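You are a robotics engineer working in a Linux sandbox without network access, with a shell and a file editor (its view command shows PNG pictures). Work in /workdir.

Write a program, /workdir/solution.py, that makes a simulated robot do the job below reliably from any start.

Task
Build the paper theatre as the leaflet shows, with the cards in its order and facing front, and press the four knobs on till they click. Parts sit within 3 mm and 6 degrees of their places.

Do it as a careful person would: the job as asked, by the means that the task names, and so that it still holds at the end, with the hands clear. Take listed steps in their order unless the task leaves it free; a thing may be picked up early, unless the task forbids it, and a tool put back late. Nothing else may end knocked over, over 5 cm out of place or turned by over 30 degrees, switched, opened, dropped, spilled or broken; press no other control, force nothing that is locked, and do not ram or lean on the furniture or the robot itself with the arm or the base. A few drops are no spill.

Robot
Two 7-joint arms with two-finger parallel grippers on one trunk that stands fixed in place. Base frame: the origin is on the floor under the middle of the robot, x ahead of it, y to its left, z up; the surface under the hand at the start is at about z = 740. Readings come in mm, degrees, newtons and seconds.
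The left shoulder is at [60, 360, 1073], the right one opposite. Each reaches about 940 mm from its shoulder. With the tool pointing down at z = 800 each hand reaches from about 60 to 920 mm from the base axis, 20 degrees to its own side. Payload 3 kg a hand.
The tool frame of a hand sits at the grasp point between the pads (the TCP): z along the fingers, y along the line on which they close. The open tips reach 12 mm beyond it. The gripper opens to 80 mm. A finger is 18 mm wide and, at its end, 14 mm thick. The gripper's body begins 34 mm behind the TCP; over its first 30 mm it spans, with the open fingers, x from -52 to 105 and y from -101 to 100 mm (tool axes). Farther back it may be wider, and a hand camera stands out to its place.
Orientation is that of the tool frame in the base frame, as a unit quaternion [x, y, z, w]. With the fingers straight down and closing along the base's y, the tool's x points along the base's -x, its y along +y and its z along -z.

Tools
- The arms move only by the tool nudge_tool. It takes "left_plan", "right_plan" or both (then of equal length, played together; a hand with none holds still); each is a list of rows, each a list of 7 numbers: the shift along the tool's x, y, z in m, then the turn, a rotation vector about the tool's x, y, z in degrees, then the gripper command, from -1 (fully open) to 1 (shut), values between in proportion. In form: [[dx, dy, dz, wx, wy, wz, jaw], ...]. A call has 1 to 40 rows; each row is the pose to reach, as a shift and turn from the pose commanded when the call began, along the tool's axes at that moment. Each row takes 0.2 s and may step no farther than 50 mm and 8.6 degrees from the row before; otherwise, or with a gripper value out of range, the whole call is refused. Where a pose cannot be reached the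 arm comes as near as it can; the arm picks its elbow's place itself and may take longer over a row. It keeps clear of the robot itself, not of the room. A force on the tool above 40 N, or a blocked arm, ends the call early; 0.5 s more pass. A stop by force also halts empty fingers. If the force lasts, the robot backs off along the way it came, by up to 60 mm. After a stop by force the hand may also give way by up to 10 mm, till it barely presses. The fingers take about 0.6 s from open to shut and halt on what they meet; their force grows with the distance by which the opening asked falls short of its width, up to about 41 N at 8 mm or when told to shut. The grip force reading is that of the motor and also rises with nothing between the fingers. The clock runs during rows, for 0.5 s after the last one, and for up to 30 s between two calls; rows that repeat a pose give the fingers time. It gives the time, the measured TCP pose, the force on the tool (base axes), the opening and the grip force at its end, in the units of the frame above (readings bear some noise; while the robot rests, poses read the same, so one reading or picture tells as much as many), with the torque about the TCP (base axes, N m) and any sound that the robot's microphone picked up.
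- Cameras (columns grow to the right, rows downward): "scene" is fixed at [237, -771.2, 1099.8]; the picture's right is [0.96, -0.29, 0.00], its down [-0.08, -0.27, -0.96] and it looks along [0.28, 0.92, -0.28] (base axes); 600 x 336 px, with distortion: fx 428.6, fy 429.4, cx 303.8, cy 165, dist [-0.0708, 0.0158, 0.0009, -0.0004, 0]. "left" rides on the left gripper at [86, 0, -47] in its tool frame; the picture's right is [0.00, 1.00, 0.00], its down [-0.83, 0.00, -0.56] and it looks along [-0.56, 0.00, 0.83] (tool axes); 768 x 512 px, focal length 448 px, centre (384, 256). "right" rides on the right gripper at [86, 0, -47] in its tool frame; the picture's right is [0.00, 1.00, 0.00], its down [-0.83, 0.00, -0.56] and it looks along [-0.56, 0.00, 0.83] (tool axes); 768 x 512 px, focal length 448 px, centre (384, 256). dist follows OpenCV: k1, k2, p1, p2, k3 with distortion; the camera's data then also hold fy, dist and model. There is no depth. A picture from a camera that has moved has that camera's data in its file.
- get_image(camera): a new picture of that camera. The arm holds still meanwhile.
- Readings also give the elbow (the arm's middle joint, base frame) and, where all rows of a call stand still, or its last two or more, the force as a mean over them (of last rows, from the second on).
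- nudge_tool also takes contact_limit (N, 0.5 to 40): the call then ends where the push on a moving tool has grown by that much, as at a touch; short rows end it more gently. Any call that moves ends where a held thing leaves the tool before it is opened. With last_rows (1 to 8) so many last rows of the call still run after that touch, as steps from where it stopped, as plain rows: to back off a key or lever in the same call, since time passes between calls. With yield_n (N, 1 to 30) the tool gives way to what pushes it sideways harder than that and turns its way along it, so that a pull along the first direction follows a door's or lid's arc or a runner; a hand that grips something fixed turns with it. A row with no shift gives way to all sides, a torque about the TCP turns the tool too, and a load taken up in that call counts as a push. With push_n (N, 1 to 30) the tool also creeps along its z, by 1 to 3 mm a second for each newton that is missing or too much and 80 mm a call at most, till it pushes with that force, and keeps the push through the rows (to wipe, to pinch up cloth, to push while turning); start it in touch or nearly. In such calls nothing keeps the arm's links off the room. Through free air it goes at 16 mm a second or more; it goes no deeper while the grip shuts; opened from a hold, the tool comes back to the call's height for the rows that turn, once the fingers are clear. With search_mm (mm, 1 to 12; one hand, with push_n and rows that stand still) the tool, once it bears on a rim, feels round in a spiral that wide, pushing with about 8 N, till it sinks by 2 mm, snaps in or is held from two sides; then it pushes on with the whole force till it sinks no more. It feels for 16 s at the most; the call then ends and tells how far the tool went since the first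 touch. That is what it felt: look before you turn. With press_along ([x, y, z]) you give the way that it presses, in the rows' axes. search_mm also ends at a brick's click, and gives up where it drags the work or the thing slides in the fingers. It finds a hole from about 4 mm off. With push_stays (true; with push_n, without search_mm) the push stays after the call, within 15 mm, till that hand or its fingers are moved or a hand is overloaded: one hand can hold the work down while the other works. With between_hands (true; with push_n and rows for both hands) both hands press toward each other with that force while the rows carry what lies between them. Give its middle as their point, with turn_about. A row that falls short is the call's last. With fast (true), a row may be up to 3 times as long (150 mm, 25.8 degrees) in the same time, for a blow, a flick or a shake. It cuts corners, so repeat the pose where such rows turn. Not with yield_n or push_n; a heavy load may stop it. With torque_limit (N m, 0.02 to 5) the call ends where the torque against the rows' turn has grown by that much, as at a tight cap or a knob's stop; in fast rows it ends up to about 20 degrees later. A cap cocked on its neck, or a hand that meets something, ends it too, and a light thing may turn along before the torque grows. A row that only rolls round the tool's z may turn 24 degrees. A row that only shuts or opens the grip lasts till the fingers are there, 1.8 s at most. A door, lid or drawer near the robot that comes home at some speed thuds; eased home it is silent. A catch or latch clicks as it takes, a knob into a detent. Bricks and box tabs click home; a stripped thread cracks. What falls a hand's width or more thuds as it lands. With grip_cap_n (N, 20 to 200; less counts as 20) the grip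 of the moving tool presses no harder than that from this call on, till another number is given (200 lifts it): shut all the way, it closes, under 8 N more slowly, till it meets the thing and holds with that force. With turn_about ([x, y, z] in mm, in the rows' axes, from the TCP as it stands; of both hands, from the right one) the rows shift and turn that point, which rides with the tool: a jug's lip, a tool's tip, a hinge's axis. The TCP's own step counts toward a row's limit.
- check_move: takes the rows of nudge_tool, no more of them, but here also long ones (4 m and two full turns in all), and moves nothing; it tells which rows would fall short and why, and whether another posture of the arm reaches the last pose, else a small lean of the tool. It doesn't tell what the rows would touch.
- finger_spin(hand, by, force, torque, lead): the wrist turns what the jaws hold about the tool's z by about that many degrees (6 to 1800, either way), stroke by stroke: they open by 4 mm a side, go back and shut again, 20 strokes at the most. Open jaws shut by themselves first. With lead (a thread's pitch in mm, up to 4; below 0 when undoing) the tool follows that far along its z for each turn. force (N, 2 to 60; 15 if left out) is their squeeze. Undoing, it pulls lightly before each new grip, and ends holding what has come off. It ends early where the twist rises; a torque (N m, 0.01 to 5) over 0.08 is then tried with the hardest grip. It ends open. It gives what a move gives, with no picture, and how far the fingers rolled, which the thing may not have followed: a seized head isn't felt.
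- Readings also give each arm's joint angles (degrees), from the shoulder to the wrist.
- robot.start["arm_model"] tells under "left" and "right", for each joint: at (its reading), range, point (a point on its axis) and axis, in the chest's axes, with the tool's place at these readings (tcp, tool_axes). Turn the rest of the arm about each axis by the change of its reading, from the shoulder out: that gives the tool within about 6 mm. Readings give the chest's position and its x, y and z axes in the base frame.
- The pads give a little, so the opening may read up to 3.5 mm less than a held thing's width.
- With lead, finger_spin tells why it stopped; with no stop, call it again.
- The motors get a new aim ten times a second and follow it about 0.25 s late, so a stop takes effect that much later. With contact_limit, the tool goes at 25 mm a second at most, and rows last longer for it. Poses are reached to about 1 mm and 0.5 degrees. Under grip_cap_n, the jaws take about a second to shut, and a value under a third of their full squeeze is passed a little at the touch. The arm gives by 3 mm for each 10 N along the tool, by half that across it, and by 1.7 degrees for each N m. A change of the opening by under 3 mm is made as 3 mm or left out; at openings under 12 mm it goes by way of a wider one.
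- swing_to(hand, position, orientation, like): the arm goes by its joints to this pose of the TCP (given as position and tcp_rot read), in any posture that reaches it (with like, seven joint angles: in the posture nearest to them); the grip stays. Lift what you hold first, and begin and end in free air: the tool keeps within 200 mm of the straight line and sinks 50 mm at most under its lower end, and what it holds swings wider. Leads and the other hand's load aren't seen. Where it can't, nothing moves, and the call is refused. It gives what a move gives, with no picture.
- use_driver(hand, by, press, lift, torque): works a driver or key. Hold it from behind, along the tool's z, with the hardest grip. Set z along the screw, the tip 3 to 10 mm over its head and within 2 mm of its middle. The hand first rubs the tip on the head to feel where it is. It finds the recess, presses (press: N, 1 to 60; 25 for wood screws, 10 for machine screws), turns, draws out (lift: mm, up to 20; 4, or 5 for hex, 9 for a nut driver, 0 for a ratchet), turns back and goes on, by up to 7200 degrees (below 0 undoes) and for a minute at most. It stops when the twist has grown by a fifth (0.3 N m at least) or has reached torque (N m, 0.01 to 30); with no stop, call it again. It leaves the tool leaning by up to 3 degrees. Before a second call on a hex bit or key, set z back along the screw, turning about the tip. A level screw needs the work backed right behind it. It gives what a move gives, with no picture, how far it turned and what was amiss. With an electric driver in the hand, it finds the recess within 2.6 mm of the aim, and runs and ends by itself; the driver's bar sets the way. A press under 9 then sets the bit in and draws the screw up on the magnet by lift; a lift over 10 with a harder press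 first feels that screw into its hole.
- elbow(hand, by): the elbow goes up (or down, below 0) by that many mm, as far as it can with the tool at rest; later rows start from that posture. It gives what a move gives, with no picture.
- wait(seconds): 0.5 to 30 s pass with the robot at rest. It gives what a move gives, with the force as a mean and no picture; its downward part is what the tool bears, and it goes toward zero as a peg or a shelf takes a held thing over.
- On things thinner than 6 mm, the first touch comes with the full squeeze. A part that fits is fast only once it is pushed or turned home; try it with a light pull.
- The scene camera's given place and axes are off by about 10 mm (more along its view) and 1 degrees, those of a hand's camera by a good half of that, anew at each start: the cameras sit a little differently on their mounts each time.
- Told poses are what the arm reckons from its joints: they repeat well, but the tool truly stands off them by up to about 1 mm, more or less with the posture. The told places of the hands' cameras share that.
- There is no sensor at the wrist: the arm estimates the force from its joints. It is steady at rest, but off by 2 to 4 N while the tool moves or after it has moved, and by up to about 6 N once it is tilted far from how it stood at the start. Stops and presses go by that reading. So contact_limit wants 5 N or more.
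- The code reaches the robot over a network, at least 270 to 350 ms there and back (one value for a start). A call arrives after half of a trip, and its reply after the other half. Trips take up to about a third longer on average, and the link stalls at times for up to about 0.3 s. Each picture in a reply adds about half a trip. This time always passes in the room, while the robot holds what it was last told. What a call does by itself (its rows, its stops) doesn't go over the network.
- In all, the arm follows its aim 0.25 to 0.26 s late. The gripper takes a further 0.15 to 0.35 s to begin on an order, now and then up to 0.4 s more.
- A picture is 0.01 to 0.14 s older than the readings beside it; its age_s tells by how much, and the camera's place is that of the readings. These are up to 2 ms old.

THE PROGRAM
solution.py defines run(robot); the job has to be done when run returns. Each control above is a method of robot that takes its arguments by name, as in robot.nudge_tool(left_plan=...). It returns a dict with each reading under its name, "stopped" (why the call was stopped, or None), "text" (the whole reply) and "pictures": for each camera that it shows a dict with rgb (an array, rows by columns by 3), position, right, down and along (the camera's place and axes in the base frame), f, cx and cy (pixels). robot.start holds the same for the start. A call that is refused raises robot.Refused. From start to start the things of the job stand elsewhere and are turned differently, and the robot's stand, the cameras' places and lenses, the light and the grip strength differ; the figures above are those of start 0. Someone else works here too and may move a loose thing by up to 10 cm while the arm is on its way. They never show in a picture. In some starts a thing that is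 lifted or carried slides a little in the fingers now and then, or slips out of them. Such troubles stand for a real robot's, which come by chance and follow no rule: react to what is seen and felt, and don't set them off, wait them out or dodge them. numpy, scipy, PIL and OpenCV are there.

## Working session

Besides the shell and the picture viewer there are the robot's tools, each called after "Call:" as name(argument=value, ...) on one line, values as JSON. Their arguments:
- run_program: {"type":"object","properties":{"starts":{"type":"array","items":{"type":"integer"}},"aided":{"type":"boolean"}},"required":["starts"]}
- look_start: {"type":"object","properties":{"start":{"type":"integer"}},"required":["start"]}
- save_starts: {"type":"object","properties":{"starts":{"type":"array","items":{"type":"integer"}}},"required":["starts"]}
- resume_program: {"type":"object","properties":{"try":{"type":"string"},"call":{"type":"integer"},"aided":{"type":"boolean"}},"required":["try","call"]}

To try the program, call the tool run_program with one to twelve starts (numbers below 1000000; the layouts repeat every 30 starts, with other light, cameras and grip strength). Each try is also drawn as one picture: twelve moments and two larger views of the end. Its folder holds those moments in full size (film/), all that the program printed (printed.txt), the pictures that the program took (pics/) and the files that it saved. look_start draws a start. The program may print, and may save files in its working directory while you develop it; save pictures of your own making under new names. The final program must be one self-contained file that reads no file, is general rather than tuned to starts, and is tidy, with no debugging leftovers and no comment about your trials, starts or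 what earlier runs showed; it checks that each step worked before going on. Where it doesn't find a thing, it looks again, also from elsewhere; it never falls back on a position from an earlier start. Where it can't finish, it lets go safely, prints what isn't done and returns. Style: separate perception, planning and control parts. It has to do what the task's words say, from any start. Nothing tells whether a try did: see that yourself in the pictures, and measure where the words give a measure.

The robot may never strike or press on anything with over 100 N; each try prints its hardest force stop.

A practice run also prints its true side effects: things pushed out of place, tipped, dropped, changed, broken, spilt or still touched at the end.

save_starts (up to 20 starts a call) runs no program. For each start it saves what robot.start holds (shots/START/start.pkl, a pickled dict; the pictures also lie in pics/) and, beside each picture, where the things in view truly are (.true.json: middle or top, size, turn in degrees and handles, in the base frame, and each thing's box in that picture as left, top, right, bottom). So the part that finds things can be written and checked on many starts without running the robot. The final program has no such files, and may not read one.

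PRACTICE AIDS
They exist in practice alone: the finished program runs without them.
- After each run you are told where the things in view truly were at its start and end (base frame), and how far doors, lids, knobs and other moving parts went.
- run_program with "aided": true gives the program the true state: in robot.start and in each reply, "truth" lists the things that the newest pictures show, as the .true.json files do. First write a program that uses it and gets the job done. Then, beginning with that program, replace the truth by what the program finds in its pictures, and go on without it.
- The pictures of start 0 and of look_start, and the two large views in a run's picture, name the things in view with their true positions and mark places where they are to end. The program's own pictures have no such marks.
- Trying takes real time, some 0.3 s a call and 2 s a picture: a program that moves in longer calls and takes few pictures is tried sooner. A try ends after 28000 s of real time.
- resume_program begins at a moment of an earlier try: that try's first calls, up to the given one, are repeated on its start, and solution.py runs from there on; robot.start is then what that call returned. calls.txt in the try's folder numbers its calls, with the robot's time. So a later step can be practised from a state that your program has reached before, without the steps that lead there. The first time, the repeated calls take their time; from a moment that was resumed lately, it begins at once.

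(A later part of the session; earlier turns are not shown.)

```bash
cd /workdir; cat src/30_perception.py
```

```text
# ======================================================================================================================
# Perception
# ======================================================================================================================

# How far a pose may be off before a fit: x, y, z and the turns about them.
ON_TABLE = (10, 10, 1, 0.1, 0.1, 5)
ANY_POSE = (20, 20, 20, 5, 5, 5)
SWELLING = 0.5                      # pixels

WORKSPACE = (620, 0), (370, 540)    # middle and half size of the part of the table where things are looked for


def entry(origin, rays, normals, distances):
    """The share of its length at which each ray runs into a convex solid, or 1 where it does not."""
    speed = normals @ rays.T
    crossing = (distances - 0.1 - normals @ origin)[:, None] / np.where(speed == 0, 1e-12, speed)
    first = np.where(speed < 0, crossing, 0).max(axis=0, initial=0)
    return np.where(first < np.where(speed >= 0, crossing, 1).min(axis=0, initial=1), first, 1.0)


def pierce(origin, rays, normals, distances):
    return entry(origin, rays, normals, distances) < 1


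def hidden_from(camera, points, things):
    """Which of the points lie behind or inside one of the things."""
    hidden = np.zeros(len(points), bool)
    for thing in things:
        back = inverse(thing.pose)
        origin = apply(back, camera)
        rays = apply(back, points) - origin
        doubtful = ~hidden & pierce(origin, rays, *thing.shape.hull)
        if doubtful.any():
            hidden[doubtful] = np.any([pierce(origin, rays[doubtful], *solid) for solid in thing.shape.solids], axis=0)
    return hidden


class Eye:
    """A hand camera: where it is said to sit on the hand, and the correction from there to where it truly sits."""

    MOUNT = pose((86, 0, -47.2), (0, -34.2, 0)) @ upright(0, 0, 0, 90)

    def __init__(self):
        self.correction = np.eye(4)

    def calibrate(self, sightings):
        """Finds the correction under which a thing, seen from several sides, stands at one place on the table.

        A sighting is the told pose of the camera and the pose of the thing in the camera.
        Returns the thing's latest place, or None where too few of the sightings agree.
        """
        def misfits(values):
            correction, place = pose(values[:3], values[3:6]), anchor @ pose(values[6:9], values[9:])
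            return np.array([offset(place, told @ correction @ seen) for told, seen in kept]) * (1, 1, 1, 4, 4, 4)

        def cost(values):
            return np.append(misfits(values) / 0.3, values / (9, 9, 9, 1, 1, 1, 99, 99, 0.3, 0.1, 0.1, 99))

        kept = list(sightings)
        while len(kept) >= (4 if len(kept) == len(sightings) else 6):
            anchor = levelled(kept[-1][0] @ kept[-1][1], TABLE)
            values = least_squares(cost, np.zeros(12), loss="soft_l1").x
            log("calibrating", values[:6], length(misfits(values)))  # DEV
            if length(misfits(values)).max() < 2:
                self.correction = pose(values[:3], values[3:6])
                return levelled(sightings[-1][0] @ self.correction @ sightings[-1][1], TABLE)
            kept.pop(length(misfits(values)).argmax())
        return None


class View:
    """A picture of a hand camera, with the pose and the opening of that hand."""

    def __init__(self, picture, eye, opening):
        self.told = np.eye(4)
        axes = np.array([picture["right"], picture["down"], picture["along"]]).T
        self.told[:3, :3] = Rotation.from_matrix(axes).as_matrix()
        self.told[:3, 3] = picture["position"]
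        self.eye = eye
        self.hand = self.told @ inverse(Eye.MOUNT)
        self.focal = picture["f"]
        self.centre = np.array([picture["cx"], picture["cy"]]) - 0.5
        self.rgb = cv2.GaussianBlur(np.asarray(picture["rgb"], np.float32), (0, 0), 0.7)
        self.size = np.array(self.rgb.shape[1::-1])
        self.grain = float(np.median(length(np.diff(self.rgb[::4], axis=1))))
        self.grey = self._table_colour()
        self.fingers = Thing("fingers", Shape(), self.hand)
        for box in hand_boxes(opening)[-6:]:
            self.fingers.shape.box(*(box + [[-1, 1], [-0.1, 0.1], [0, 1]]))

    def _table_colour(self):
        colours = self.rgb[::8, ::8].reshape(-1, 3)
        colours = colours[colours.max(axis=1) > np.percentile(colours.max(axis=1), 30) - 1]
        saturation = np.ptp(colours, axis=1) / (colours.max(axis=1) + 1)
        greenish = colours[:, 1] - (colours[:, 0] + colours[:, 2]) / 2 > 0.05 * colours[:, 1]
        saturation = saturation + 0.2 * greenish
        return np.median(colours[saturation <= max(0.22, np.percentile(saturation, 3))], axis=0) + 1

    @property
    def pose(self):
        return self.told @ self.eye.correction

    def project(self, points):
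        local = apply(inverse(self.pose), points)
        return local[..., :2] / np.maximum(local[..., 2:], 1e-3) * self.focal + self.centre

    def shows(self, points, things):
        """Which of the points are in the picture and not hidden by the fingers or the things."""
        pixels = self.project(points)
        seen = np.all((pixels > 4) & (pixels < self.size - 5), axis=1)
        seen[seen] = ~hidden_from(self.pose[:3, 3], points[seen], [self.fingers, *things])
        return seen

    def sample(self, pixels, interpolation=cv2.INTER_LINEAR):
        pixels = np.clip(pixels, -100, 3000).astype(np.float32)
        return cv2.remap(self.rgb, pixels[..., 0], pixels[..., 1], interpolation, borderMode=cv2.BORDER_REPLICATE)

    def colours(self, points):
        """The colours at these points, relative to the grey of the table."""
        return self.sample(self.project(points)[None])[0] / self.grey

    def edges_near(self, pixels, normals, polarity, radius):
        """For each pixel, the offsets along its normal and the strengths (0 to 1) of the likeliest edges near it."""
        steps = np.arange(-radius - 1, radius + 1.01, 0.5)
        line = pixels[:, None] + steps[:, None] * normals[:, None]
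        along = normals[:, None, ::-1] * (1, -1)
        profile = sum(self.sample(line + k * along, cv2.INTER_CUBIC) for k in (-1.5, 0, 1.5)) / 3
        change = profile[:, 2:] - profile[:, :-2]
        slope = length(change) * (change.sum(axis=2) * polarity[:, None] <= 0)
        before, middle, after = slope[:, :-2], slope[:, 1:-1], slope[:, 2:]
        places = steps[2:-2] + 0.25 * (before - after) / np.minimum(before - 2 * middle + after, -1e-6)
        excess = np.maximum(middle - 2.0 - 1.5 * self.grain, 0) * ((middle >= before) & (middle > after))
        strength = excess / (excess + 8.0)
        best = np.argsort(-strength, axis=1)[:, :4]
        return np.take_along_axis(places, best, 1).clip(-99, 99), np.take_along_axis(strength, best, 1)


class Trace:
    """Points on those edges of a thing that a view should show."""

    def __init__(self, view, thing, world):
        self.view, self.thing = view, thing
        edges = np.array(thing.shape.edges + self._rod_outlines() + self._cap_outlines(), float)
        ends = view.project(apply(thing.pose, edges[:, :2]))
        counts = np.clip(length(ends[:, 1] - ends[:, 0]) / 5, 1, 40).astype(int)
        edge = np.repeat(np.arange(len(edges)), counts)
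        share = np.concatenate([(np.arange(count) + 0.8) / (count + 0.6) for count in counts])
        points = edges[edge, 0] + share[:, None] * (edges[edge, 1] - edges[edge, 0])
        seen = view.shows(apply(thing.pose, points), world)
        self.edge, self.points = edge[seen], points[seen]
        along = unit(edges[:, 1] - edges[:, 0])[self.edge]
        self.pixels = self.now()
        self.normals = unit(self.now(0.01 * along) - self.pixels)[:, ::-1] * (1, -1)
        self.polarity = np.sign(((self.now(0.01 * edges[self.edge, 2]) - self.pixels) * self.normals).sum(axis=1))
        self.weights = self._line_weights()
        behind, ahead = self._flanks(along)
        self.outward = 1.0 * behind - ahead
        self.weights[behind & ahead & (self.polarity == 0)] *= 0.35     # creases are often faint
        self.places = self.strengths = np.zeros((0, 4))

    def _line_weights(self):
        """Many points on one line of the picture tell little more than a few, even if they belong to different edges."""
        _, first, edge = np.unique(self.edge, return_index=True, return_inverse=True)
        normals = self.normals[first]
        gaps = normals @ self.pixels.T - (normals * self.pixels[first]).sum(axis=1)[:, None]
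        counts = ((abs(gaps) < 1.5) & (abs(normals @ self.normals.T) > 0.995)).sum(axis=1).clip(1)[edge]
        return np.minimum(np.minimum(1, 2 / np.sqrt(counts)), 13 / counts)

    def _flanks(self, along):
        """Which points have the thing itself next to them in the picture, against their normals and along them."""
        camera = apply(inverse(self.thing.pose), self.view.pose[:3, 3])
        rays = self.points - camera
        aside = 0.4 * unit(np.cross(along, rays))
        return [np.any([pierce(camera, 3 * (rays + side * aside), *solid) for solid in self.thing.shape.solids], axis=0)
                for side in SIGNS]

    def _rod_outlines(self):
        camera = apply(inverse(self.thing.pose), self.view.pose[:3, 3])[:2]
        lines = []
        for x, y, radius, low, high in self.thing.shape.rods:
            ray = np.array([x, y]) - camera
            sine = min(1.0, radius / length(ray))
            for side in SIGNS:
                point = (x, y) + radius * (side * np.sqrt(1 - sine ** 2) * unit(ray)[::-1] * (1, -1) - sine * unit(ray))
                lines.append(((*point, low), (*point, high), (0, 0, 0)))
        return lines

    def _cap_outlines(self):
        """These are rough, so they only serve to tell which way a loose thing lies."""
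        camera = apply(inverse(self.thing.pose), self.view.pose[:3, 3])
        lines = []
        for radius, height, rounding in self.thing.shape.caps if self.thing.parent is None else ():
            ray = (0, 0, height) - camera
            aside = unit(np.cross(ray, (0, 0, 1)))
            normals = unit([np.cos(a) * aside + np.sin(a) * np.cross(aside, unit(ray)) - ray * (radius + rounding) / (ray @ ray)
                            for a in np.linspace(0, np.pi, 11)])
            points = (0, 0, height) + radius * unit(normals * (1, 1, 0)) + rounding * normals
            lines += [(start, end, (0, 0, 0)) for start, end in zip(points, points[1:])]
        return lines

    def now(self, shift=0.0):
        return self.view.project(apply(self.thing.pose, self.points + shift))

    def search(self, radius):
        if len(self.points):
            self.places, self.strengths = self.view.edges_near(self.pixels, self.normals, self.polarity, radius)
        return self

    def errors(self, scale):
        """Distance of each point from the edge that suits it best, and the trust in that match."""
        gaps = self.places - ((self.now() - self.pixels) * self.normals).sum(axis=1)[:, None]
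        trust = self.strengths / (1 + (gaps / scale) ** 2) ** 2
        best = (np.arange(len(gaps)), trust.argmax(axis=1))
        return gaps[best], trust[best]

    def slopes(self, mover):
        """How the points move across their edges when the thing itself, or one that carries it, moves."""
        if not mover.carries(self.thing):
            return np.zeros((len(self.points), 6))
        points = apply(self.thing.pose, self.points)
        local = apply(inverse(self.view.pose), points)
        pull = np.column_stack([self.normals, -(self.normals * local[:, :2]).sum(axis=1) / local[:, 2]])
        pull = (pull * self.view.focal / local[:, 2:]) @ self.view.pose[:3, :3].T @ mover.pose[:3, :3]
        return np.hstack([pull, np.radians(np.cross(apply(inverse(mover.pose), points), pull))])

    def tally(self):
        """How much of the expected edges the picture has, and how much is expected."""
        distances = length(apply(self.thing.pose, self.points) - self.view.pose[:3, 3])
        leeway = np.maximum(1, self.thing.shape.bevel * self.view.focal / distances)[:, None]
        found = (np.clip(1.5 - np.abs(self.places) / leeway, 0, 1) * (self.strengths > 0.1)).max(axis=1)
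        return np.array([found @ self.weights, self.weights.sum()])


def tally(view, world, things):
    return sum((Trace(view, thing, world).search(2.5).tally() for thing in things), np.zeros(2))


def support(view, world, carrier):
    """The share of the expected edges of a thing, and of all that it carries, which the view has."""
    found, expected = tally(view, world, filter(carrier.carries, world))
    return float(found / (expected + 2))


def fit(views, world, slack, radius=6.0, traced=None):
    """Moves the things in slack, within their slack, so that they and what they carry lie on the views' edges.

    Blur makes a thing look a little fatter or thinner than it is. That swelling is fitted along, and then dropped.
    """
    things = list(slack)
    traced = traced or [thing for thing in world if any(mover.carries(thing) for mover in things)]
    traced = list(itertools.product(views, traced))
    anchors = [thing.local for thing in things]
    stiffness = 1 / np.concatenate([slack[thing] for thing in things] + [[SWELLING] * len(traced)]) ** 2
    for reach in (radius, max(radius / 2, 2.5), 2.5):
        traces = [Trace(view, thing, world).search(reach) for view, thing in traced]
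        slopes = np.vstack([np.hstack([trace.slopes(thing) for thing in things]) for trace in traces])
        slopes = np.hstack([slopes, block_diag(*[trace.outward[:, None] for trace in traces])])
        for scale in reach * np.array([1.0, 0.8, 0.6, 0.45, 0.35]):
            errors, trust = np.hstack([trace.errors(scale) for trace in traces])
            weights = 4 * trust * np.concatenate([trace.weights for trace in traces])
            drift = np.concatenate([offset(anchor, thing.local) for anchor, thing in zip(anchors, things)])
            drift = np.pad(drift, (0, len(traced)))
            step = np.linalg.solve((slopes.T * weights) @ slopes + np.diag(stiffness),
                                   slopes.T @ (weights * errors) - stiffness * drift)
            for thing, change in zip(things, step[:-len(traced)].reshape(-1, 6)):
                thing.local = thing.local @ pose(change[:3], change[3:])


def best_fit(view, world, thing, guesses, slack, radius=5.0, enough=1.0):
    """Fits the thing from each guess, till one has enough support, and leaves it at the best. Returns its support."""
    best, most = thing.local, -1.0
    for guess in guesses:
        thing.local = guess
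        fit([view], world, {thing: slack}, radius)
        share = support(view, world, thing)
        if share > most + 0.01:
            best, most = thing.local, share
        if most >= enough:
            break
    thing.local = best
    return most


def tones(colours):
    """How much the colours (relative to the table) look like light wood, dark wood, the bare table and paper."""
    red, green, blue = np.moveaxis(colours, -1, 0)
    wood = np.clip(((red - blue) / (red + blue + 0.02) - 0.06) / 0.1, 0, 1) * (red > 0.95 * green)
    light = np.clip((green - 0.55) / 0.2, 0, 1)
    bare = np.clip((0.28 - np.ptp(colours, axis=-1) / (colours.max(axis=-1) + 0.02)) / 0.1, 0, 1)
    return {"light": wood * light, "dark": wood * (1 - light), "bare": bare, "paper": np.log(colours.min(axis=-1) + 0.3)}


def top_maps(views, xs, ys, height):
    """Edge directions and tones on a level plane, merged from the views."""
    grid = np.stack(np.broadcast_arrays(xs[:, None], ys[None, :], height), axis=-1)
    sums, cover = {}, 0.0
    for view in views:
        seen = view.shows(grid[::4, ::4].reshape(-1, 3), []).reshape(grid[::4, ::4].shape[:2])
        seen = cv2.resize(cv2.erode(seen.astype(np.float32), np.ones((3, 3))), grid.shape[1::-1])
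        weight = seen * unit(view.pose[:3, 3] - grid)[..., 2].astype(np.float32) ** 6
        colours = cv2.GaussianBlur(view.sample(view.project(grid)) / view.grey, (0, 0), 0.7)
        dx, dy = np.gradient(np.sqrt(colours), axis=(0, 1))
        xx, yy, xy = (cv2.GaussianBlur(part.sum(axis=2), (0, 0), 0.7) for part in (dx * dx, dy * dy, dx * dy))
        maps = {"cos": (xx - yy) / (xx + yy + 0.002), "sin": 2 * xy / (xx + yy + 0.002), **tones(colours)}
        for name, values in maps.items():
            sums[name] = sums.get(name, 0.0) + weight * values
        cover = cover + weight
    return {name: (values / (cover + 1e-3)).astype(np.float32) for name, values in sums.items()}


def top_features(family, from_view=None):
    """Clues to a stand with its parts, seen from above: x, y, height, kind of clue, direction and weight."""
    base = family[0]
    low, high = base.shape.bounds
    edges, patches = [], []
    for thing in family:
        local = inverse(base.pose) @ thing.pose
        for start, end in apply(local, [edge[:2] for edge in thing.shape.edges]):
            count = int(length(end - start) / 8)
            if abs(end[2] - start[2]) < 2 and count:
                angle = np.arctan2(*(end - start)[1::-1])
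                edges += [(*point, "edge", angle) for point in np.linspace(start, end, 2 * count + 1)[1::2]]
        patches += [(*apply(local, point), thing.shape.tone, 0) for point in thing.shape.patches]
    border = Shape()
    border.rectangle(0, 0, base.shape.patches[0][2], high[0] + 12, high[1] + 12)
    around = [(*point, "bare", 0) for start, end, _ in border.edges for point in np.linspace(start, end, 8)[1:]]
    features = []
    for group, weight in ((edges, 1.0), (patches, 0.7), (around, 0.4)):
        if from_view is not None:
            seen = ~hidden_from(from_view.pose[:3, 3], apply(base.pose, [clue[:3] for clue in group]), family)
            group = list(itertools.compress(group, seen))
        else:
            group = [clue for clue in group if abs(clue[2] - around[0][2]) < 1]
        features += [(*clue, weight / len(group)) for clue in group]
    return features


def sweep(views, features, middle, span, yaws, count, cell=2.0):
    """The best few different poses on the table, within span of middle, at which the views show the features."""
    margin = int(max(np.hypot(*clue[:2]) for clue in features) / cell) + 2
    xs, ys = (centre + cell * np.arange(-int(half / cell) - margin, int(half / cell) + margin + 1)
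              for centre, half in zip(middle, span))
    levels = {level: top_maps(views, xs, ys, TABLE + level) for level in {2 * round(clue[2] / 2) for clue in features}}
    size = (len(xs) - 2 * margin, len(ys) - 2 * margin)
    peaks = []
    for yaw in yaws:
        turn = upright(0, 0, 0, yaw)[:2, :2]
        score = np.zeros(size, np.float32)
        for x, y, z, kind, angle, weight in features:
            i, j = margin + np.round(turn @ (x, y) / cell).astype(int)
            double = 2 * (angle + np.radians(yaw))
            for name, factor in ({"cos": -np.cos(double), "sin": -np.sin(double)} if kind == "edge" else {kind: 1}).items():
                cv2.scaleAdd(levels[2 * round(z / 2)][name][i:i + size[0], j:j + size[1]], weight * factor, score, score)
        for _ in range(3):
            i, j = np.unravel_index(score.argmax(), size)
            peaks.append((float(score[i, j]), upright(xs[margin + i], ys[margin + j], TABLE, yaw)))
            score[max(i - 5, 0):i + 6, max(j - 5, 0):j + 6] = -9
    chosen = []
    for score, place in sorted(peaks, key=lambda peak: -peak[0]):
        if len(chosen) < count and all(length(offset(other, place)) > 10 for _, other in chosen):
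            chosen.append((score, place))
    return chosen
```

```bash
cd /workdir; cat dev/x_drop.py dev/x_slip.py dev/t40.py dev/t38.py dev/sub.py dev/ev.sh dev/lg.sh; ls runs | tr '\n' ' '; df -h . | tail -1
```

```text
def _build(b):
    S, sc = b.site, b.scene
    S.survey(); _snapshot(b)
    rng = np.random.default_rng(int(sc['stage'].pose[0, 3] * 10))
    figs = list(rng.permutation(list(FIGURE_COLOURS))); cards = list(rng.permutation(list(CARD_COLOURS)))
    for name in ['knob', figs[0], figs[1], 'wall', cards[0], cards[1]]:
        job = [j for st in building_steps() for j in st if j[0] == name]
        plan = plan_transfer(sc, S.reaches, job); arm, part = S.arms[plan.side], plan.part
        try:
            if not (b.seize(arm, part, plan.grasp) or b.seize(arm, part, plan.grasp)): continue
            b.lift(arm, part, plan.grasp)
            if rng.random() < 0.4: arm.glide(raised(arm.aim, rng.uniform(15, 50)))
            else:
                shift = (sc['stage'].pose[:3, 3] - arm.aim[:3, 3]) * (1, 1, 0) * rng.uniform(0.1, 0.55)
                S.go(arm, arm.above(pose(shift, (0, 0, rng.uniform(-15, 15)) if 0 else (0, 0, 0)) @ arm.aim @ upright(0, 0, 0, rng.uniform(-15, 15)), sc.headroom()))
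            point = np.array([*arm.aim[:2, 3], TABLE]); arm.load = None; sc.forget(part); arm.grip(OPEN); arm.grip(OPEN)
            n0 = _LOG['n']
            for hand in circling(sc, arm.reach, point, 420): S.look_from(arm, hand)
            key = {'wall': 'side wall', 'knob': 'roof knob'}.get(name, name)
            T = [t for t in arm.robot.get_image(camera=arm.side)['truth'] if key in t['name']]
            T = [t for t in T if all(length(apply(p.pose, p.shape.middle) - t['centre']) > 8 for p in sc.things)]
            n1 = _LOG['n']
            if T and T[0]['centre'][2] > 700:
                for hand in circling(sc, arm.reach, np.array(T[0]['centre']), 280)[::-1]: S.look_from(arm, hand)
            log('DROP', name, n0, n1, _LOG['n'], [(t['centre'], t['yaw'], t.get('tilt')) for t in T])
        except Trouble as t:
            log('TROUBLE', t); b.free_hands()
Builder.build = _build


# pretend slides: the hand grips higher than the program believes
_rng = np.random.default_rng(1)
_grip0 = Arm.grip
_seize0, _lift0 = Builder.seize, Builder.lift
def _seize(b, arm, part, grasp):
    top = {'figure': 19, 'wall': 18, 'card': 8, 'roof': 20, 'knob': 9}.get(part.kind, 0) * b._transferring
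    b._slip = _rng.uniform(0.3, 1) * top if part.kind != 'card' or _rng.random() < 0.5 else 0
    if part.name == 'house': b._slip = min(b._slip, 16)
    log('   PRETEND SLID ', part.name, round(b._slip, 1))
    return _seize0(b, arm, part, raised(grasp, b._slip))
def _lift(b, arm, part, grasp):
    part.local = raised(part.local, b._slip); _lift0(b, arm, part, grasp)
_tr0 = Builder.transfer
def _tr(b, plan):
    b._transferring = True
    try: _tr0(b, plan)
    finally: b._transferring = False
Builder._transferring = False
Builder.seize, Builder.lift, Builder.transfer = _seize, _lift, _tr
from lib import *
import re
recs={}
for f in sorted(glob.glob('cases/*.pkl')):
    tag=os.path.basename(f)[:-4]
    if sys.argv[1:] and not any(re.search(a,tag) for a in sys.argv[1:]): continue
    run,n,kind,name,P,locs=pickle.load(open(f,'rb'))
    if run not in recs: recs={run:(load(run),looks(run),pickle.load(open(glob.glob(f'/workdir/runs/{run}/state*')[0],'rb')))}
    rec,L,st=recs[run]; sc=situation(rec,L[n])[0]; sc.leaflet=Thing('leaflet',leaflet_shape(),st['leaflet']); sc.field=st['field']
    for t,l in zip(sc.things,locs): t.local=l
    part=Thing(kind,figure_shape(FIGURE_PROFILES[name]) if kind=='figure' else globals()[kind+'_shape'](),P,name=name)
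    part.home=sc[next(k for k in STANDS if STANDS[k].part==kind)]
    R={s:Reach(s,rec[0][2]) for s in OTHER}; t=time.time(); print(tag,round(np.degrees(np.arccos(P[2,2].clip(-1,1)))),end=' '); r=plan_pickup(sc,R,part)
    if time.time()-t>5: print('   %.0fs'%(time.time()-t))
from lib import *
import re
ims=[]
for d in sorted(glob.glob('/workdir/runs/019*')):
    run=os.path.basename(d); rec=None
    for m in re.finditer(r'DROP (\w+) (\d+) (\d+) (\d+) (.*)',open(d+'/log.txt').read()):
        name,n0,n1,n2,T=m[1],int(m[2]),int(m[3]),int(m[4]),eval(m[5]); tag=run[9:]+name
        if not T or sys.argv[1:] and not any(re.search(a,tag) for a in sys.argv[1:]): continue
        if rec is None: rec=load(run); L=looks(run); st=pickle.load(open(glob.glob(d+'/state*')[0],'rb'))
        out=[]; LEVEL[0]=int(os.environ.get('LV',-1))
        for a,b in ((n0,n1),(n1,n2+1)):
            S=[situation(rec,L[n]) for n in L if a<n<b]
            if not S: continue
            sc=S[0][0]; V=[s[1] for s in S]; sc.leaflet=Thing('leaflet',leaflet_shape(),st['leaflet']); sc.field=st['field']
            kind='figure' if name in FIGURE_PROFILES else 'card' if name in CARD_COLOURS else name
            part=Thing(kind,figure_shape(FIGURE_PROFILES[name]) if kind=='figure' else globals()[kind+'_shape'](),name=name)
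            m0=max(n for n in L if n<n0); sc0,v0,_=situation(rec,L[m0]); p0=min([p for p in sc0.things if p.name==name],key=lambda p:length(p.pose[:2,3]-v0.hand[:2,3])).pose
            side=L[m0]['side']; part.local=prev if out and good else reading(rec[n0][2],side)@inverse(reading(rec[m0+2][2],side))@p0
            sc.refresh(V)
            t=time.time(); se=Search(sc,part,V); share=se.run([p0,part.local]) if not os.environ.get('MAP') else 0
            prev=part.local; good=share>.6
            out.append(f'{len(V)}v {share:.2f} err {length(apply(part.pose,part.shape.middle)-T[0][0]):.0f} tilt {np.degrees(np.arccos(part.pose[2,2].clip(-1,1))):.0f} {time.time()-t:.0f}s')
        pickle.dump((run,[n for n in L if n0<n<=n2][-1],kind,name,part.local,[t.local for t in sc.things]),open(f'/workdir/dev/cases/{tag}.pkl','wb'))
        print(tag,T[0][2],'|',' | '.join(out),flush=True)
        if os.environ.get('MAP'):
            row=[]
            for v,stn in zip(V,se.stains):
                c=v.project(np.array(T[0][0])); r=150 if kind in('card','wall') else 44
                crop=lambda im:cv2.resize(cv2.getRectSubPix(im.astype(np.float32),(2*r,2*r),tuple(map(float,c))),(190,190))[::-1,::-1]
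                row+=[crop(v.rgb[:,:,::-1]),crop(cv2.resize(np.dstack([127.5*(1+stn.sharp[i%len(stn.sharp)]) for i in range(3)]),None,fx=2,fy=2))]
            ims.append(np.hstack(row).clip(0,255).astype(np.uint8)); continue
        v=max(V,key=lambda v:tally(v,sc.things+[part],[part])[1]); im=overlay(v,[part],sc.things+[part],rot=False)
        c=v.project(np.array(T[0][0]))*2; r=330 if kind in('card','wall') else 110
        im=cv2.resize(cv2.getRectSubPix(im,(2*r,2*r),tuple(map(float,c))),(260,260),interpolation=cv2.INTER_AREA)[::-1,::-1].copy(); cv2.putText(im,tag,(3,16),0,.6,(0,0,255),2); ims.append(im)
montage(ims,1) if os.environ.get('MAP') else montage(ims,6)
def sub(f,a,b):
    import glob
    f=glob.glob(f'/workdir/src/{f}*.py')[0] if len(f)<4 else f
    s=open(f).read(); assert s.count(a)==1,(f,a,s.count(a)); open(f,'w').write(s.replace(a,b))
def cut(f,a,b,new):
    import glob
    f=glob.glob(f'/workdir/src/{f}*.py')[0] if len(f)<4 else f
    s=open(f).read(); assert s.count(a)==1,(f,a,s.count(a)); i=s.index(a); j=s.index(b,i+1) if b else len(s); open(f,'w').write(s[:i]+new+s[j:])
#!/bin/bash
# ev.sh RUNGLOB : notable events of runs
for d in /workdir/runs/$1*; do echo "== $(basename $d) $(head -1 $d/printed.txt)"; grep -E "MOVED|SLID |TROUBLE|FAILED|!!|DROP|WRONG|LAG|EARLY" $d/log.txt | grep -v "snap" | sed 's/  */ /g' | cut -c1-${W:-150} | head -${N:-14}; done
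#!/bin/bash
# lg.sh RUN FROM TO
awk -v a=$2 -v b=$3 '{n=substr($1,2)+0; if(n>=a&&n<=b)print}' /workdir/runs/$1*/log.txt | sed 's/  */ /g' | grep -vE "${X:-zzzz}" | cut -c1-${W:-140}
002_start1 004_start0 005_start0 006_start0 007_start0 008_start0 009_start13 009_start17 009_start2 009_start21 009_start23 009_start3 009_start36 009_start4 009_start48 009_start50 010_start12 010_start9 011_start12 011_start14 011_start16 011_start9 012_start14 012_start9 013_start9 014_start13 014_start2 015_start101 015_start107 015_start120 015_start122 016_start121 016_start122 016_start123 016_start124 016_start125 016_start126 016_start127 016_start128 016_start129 016_start130 017_start132 017_start133 017_start134 017_start135 018_start135 018_start136 018_start138 018_start139 018_start140 018_start141 018_start142 018_start143 018_start144 018_start145 018_start146 018_start147 019_start0 019_start12 019_start2 019_start3 019_start4 019_start9 020_start148 020_start149 020_start150 020_start151 021_start141 022_start141 /dev/vda        252G  6.9G   75G   9% /
```

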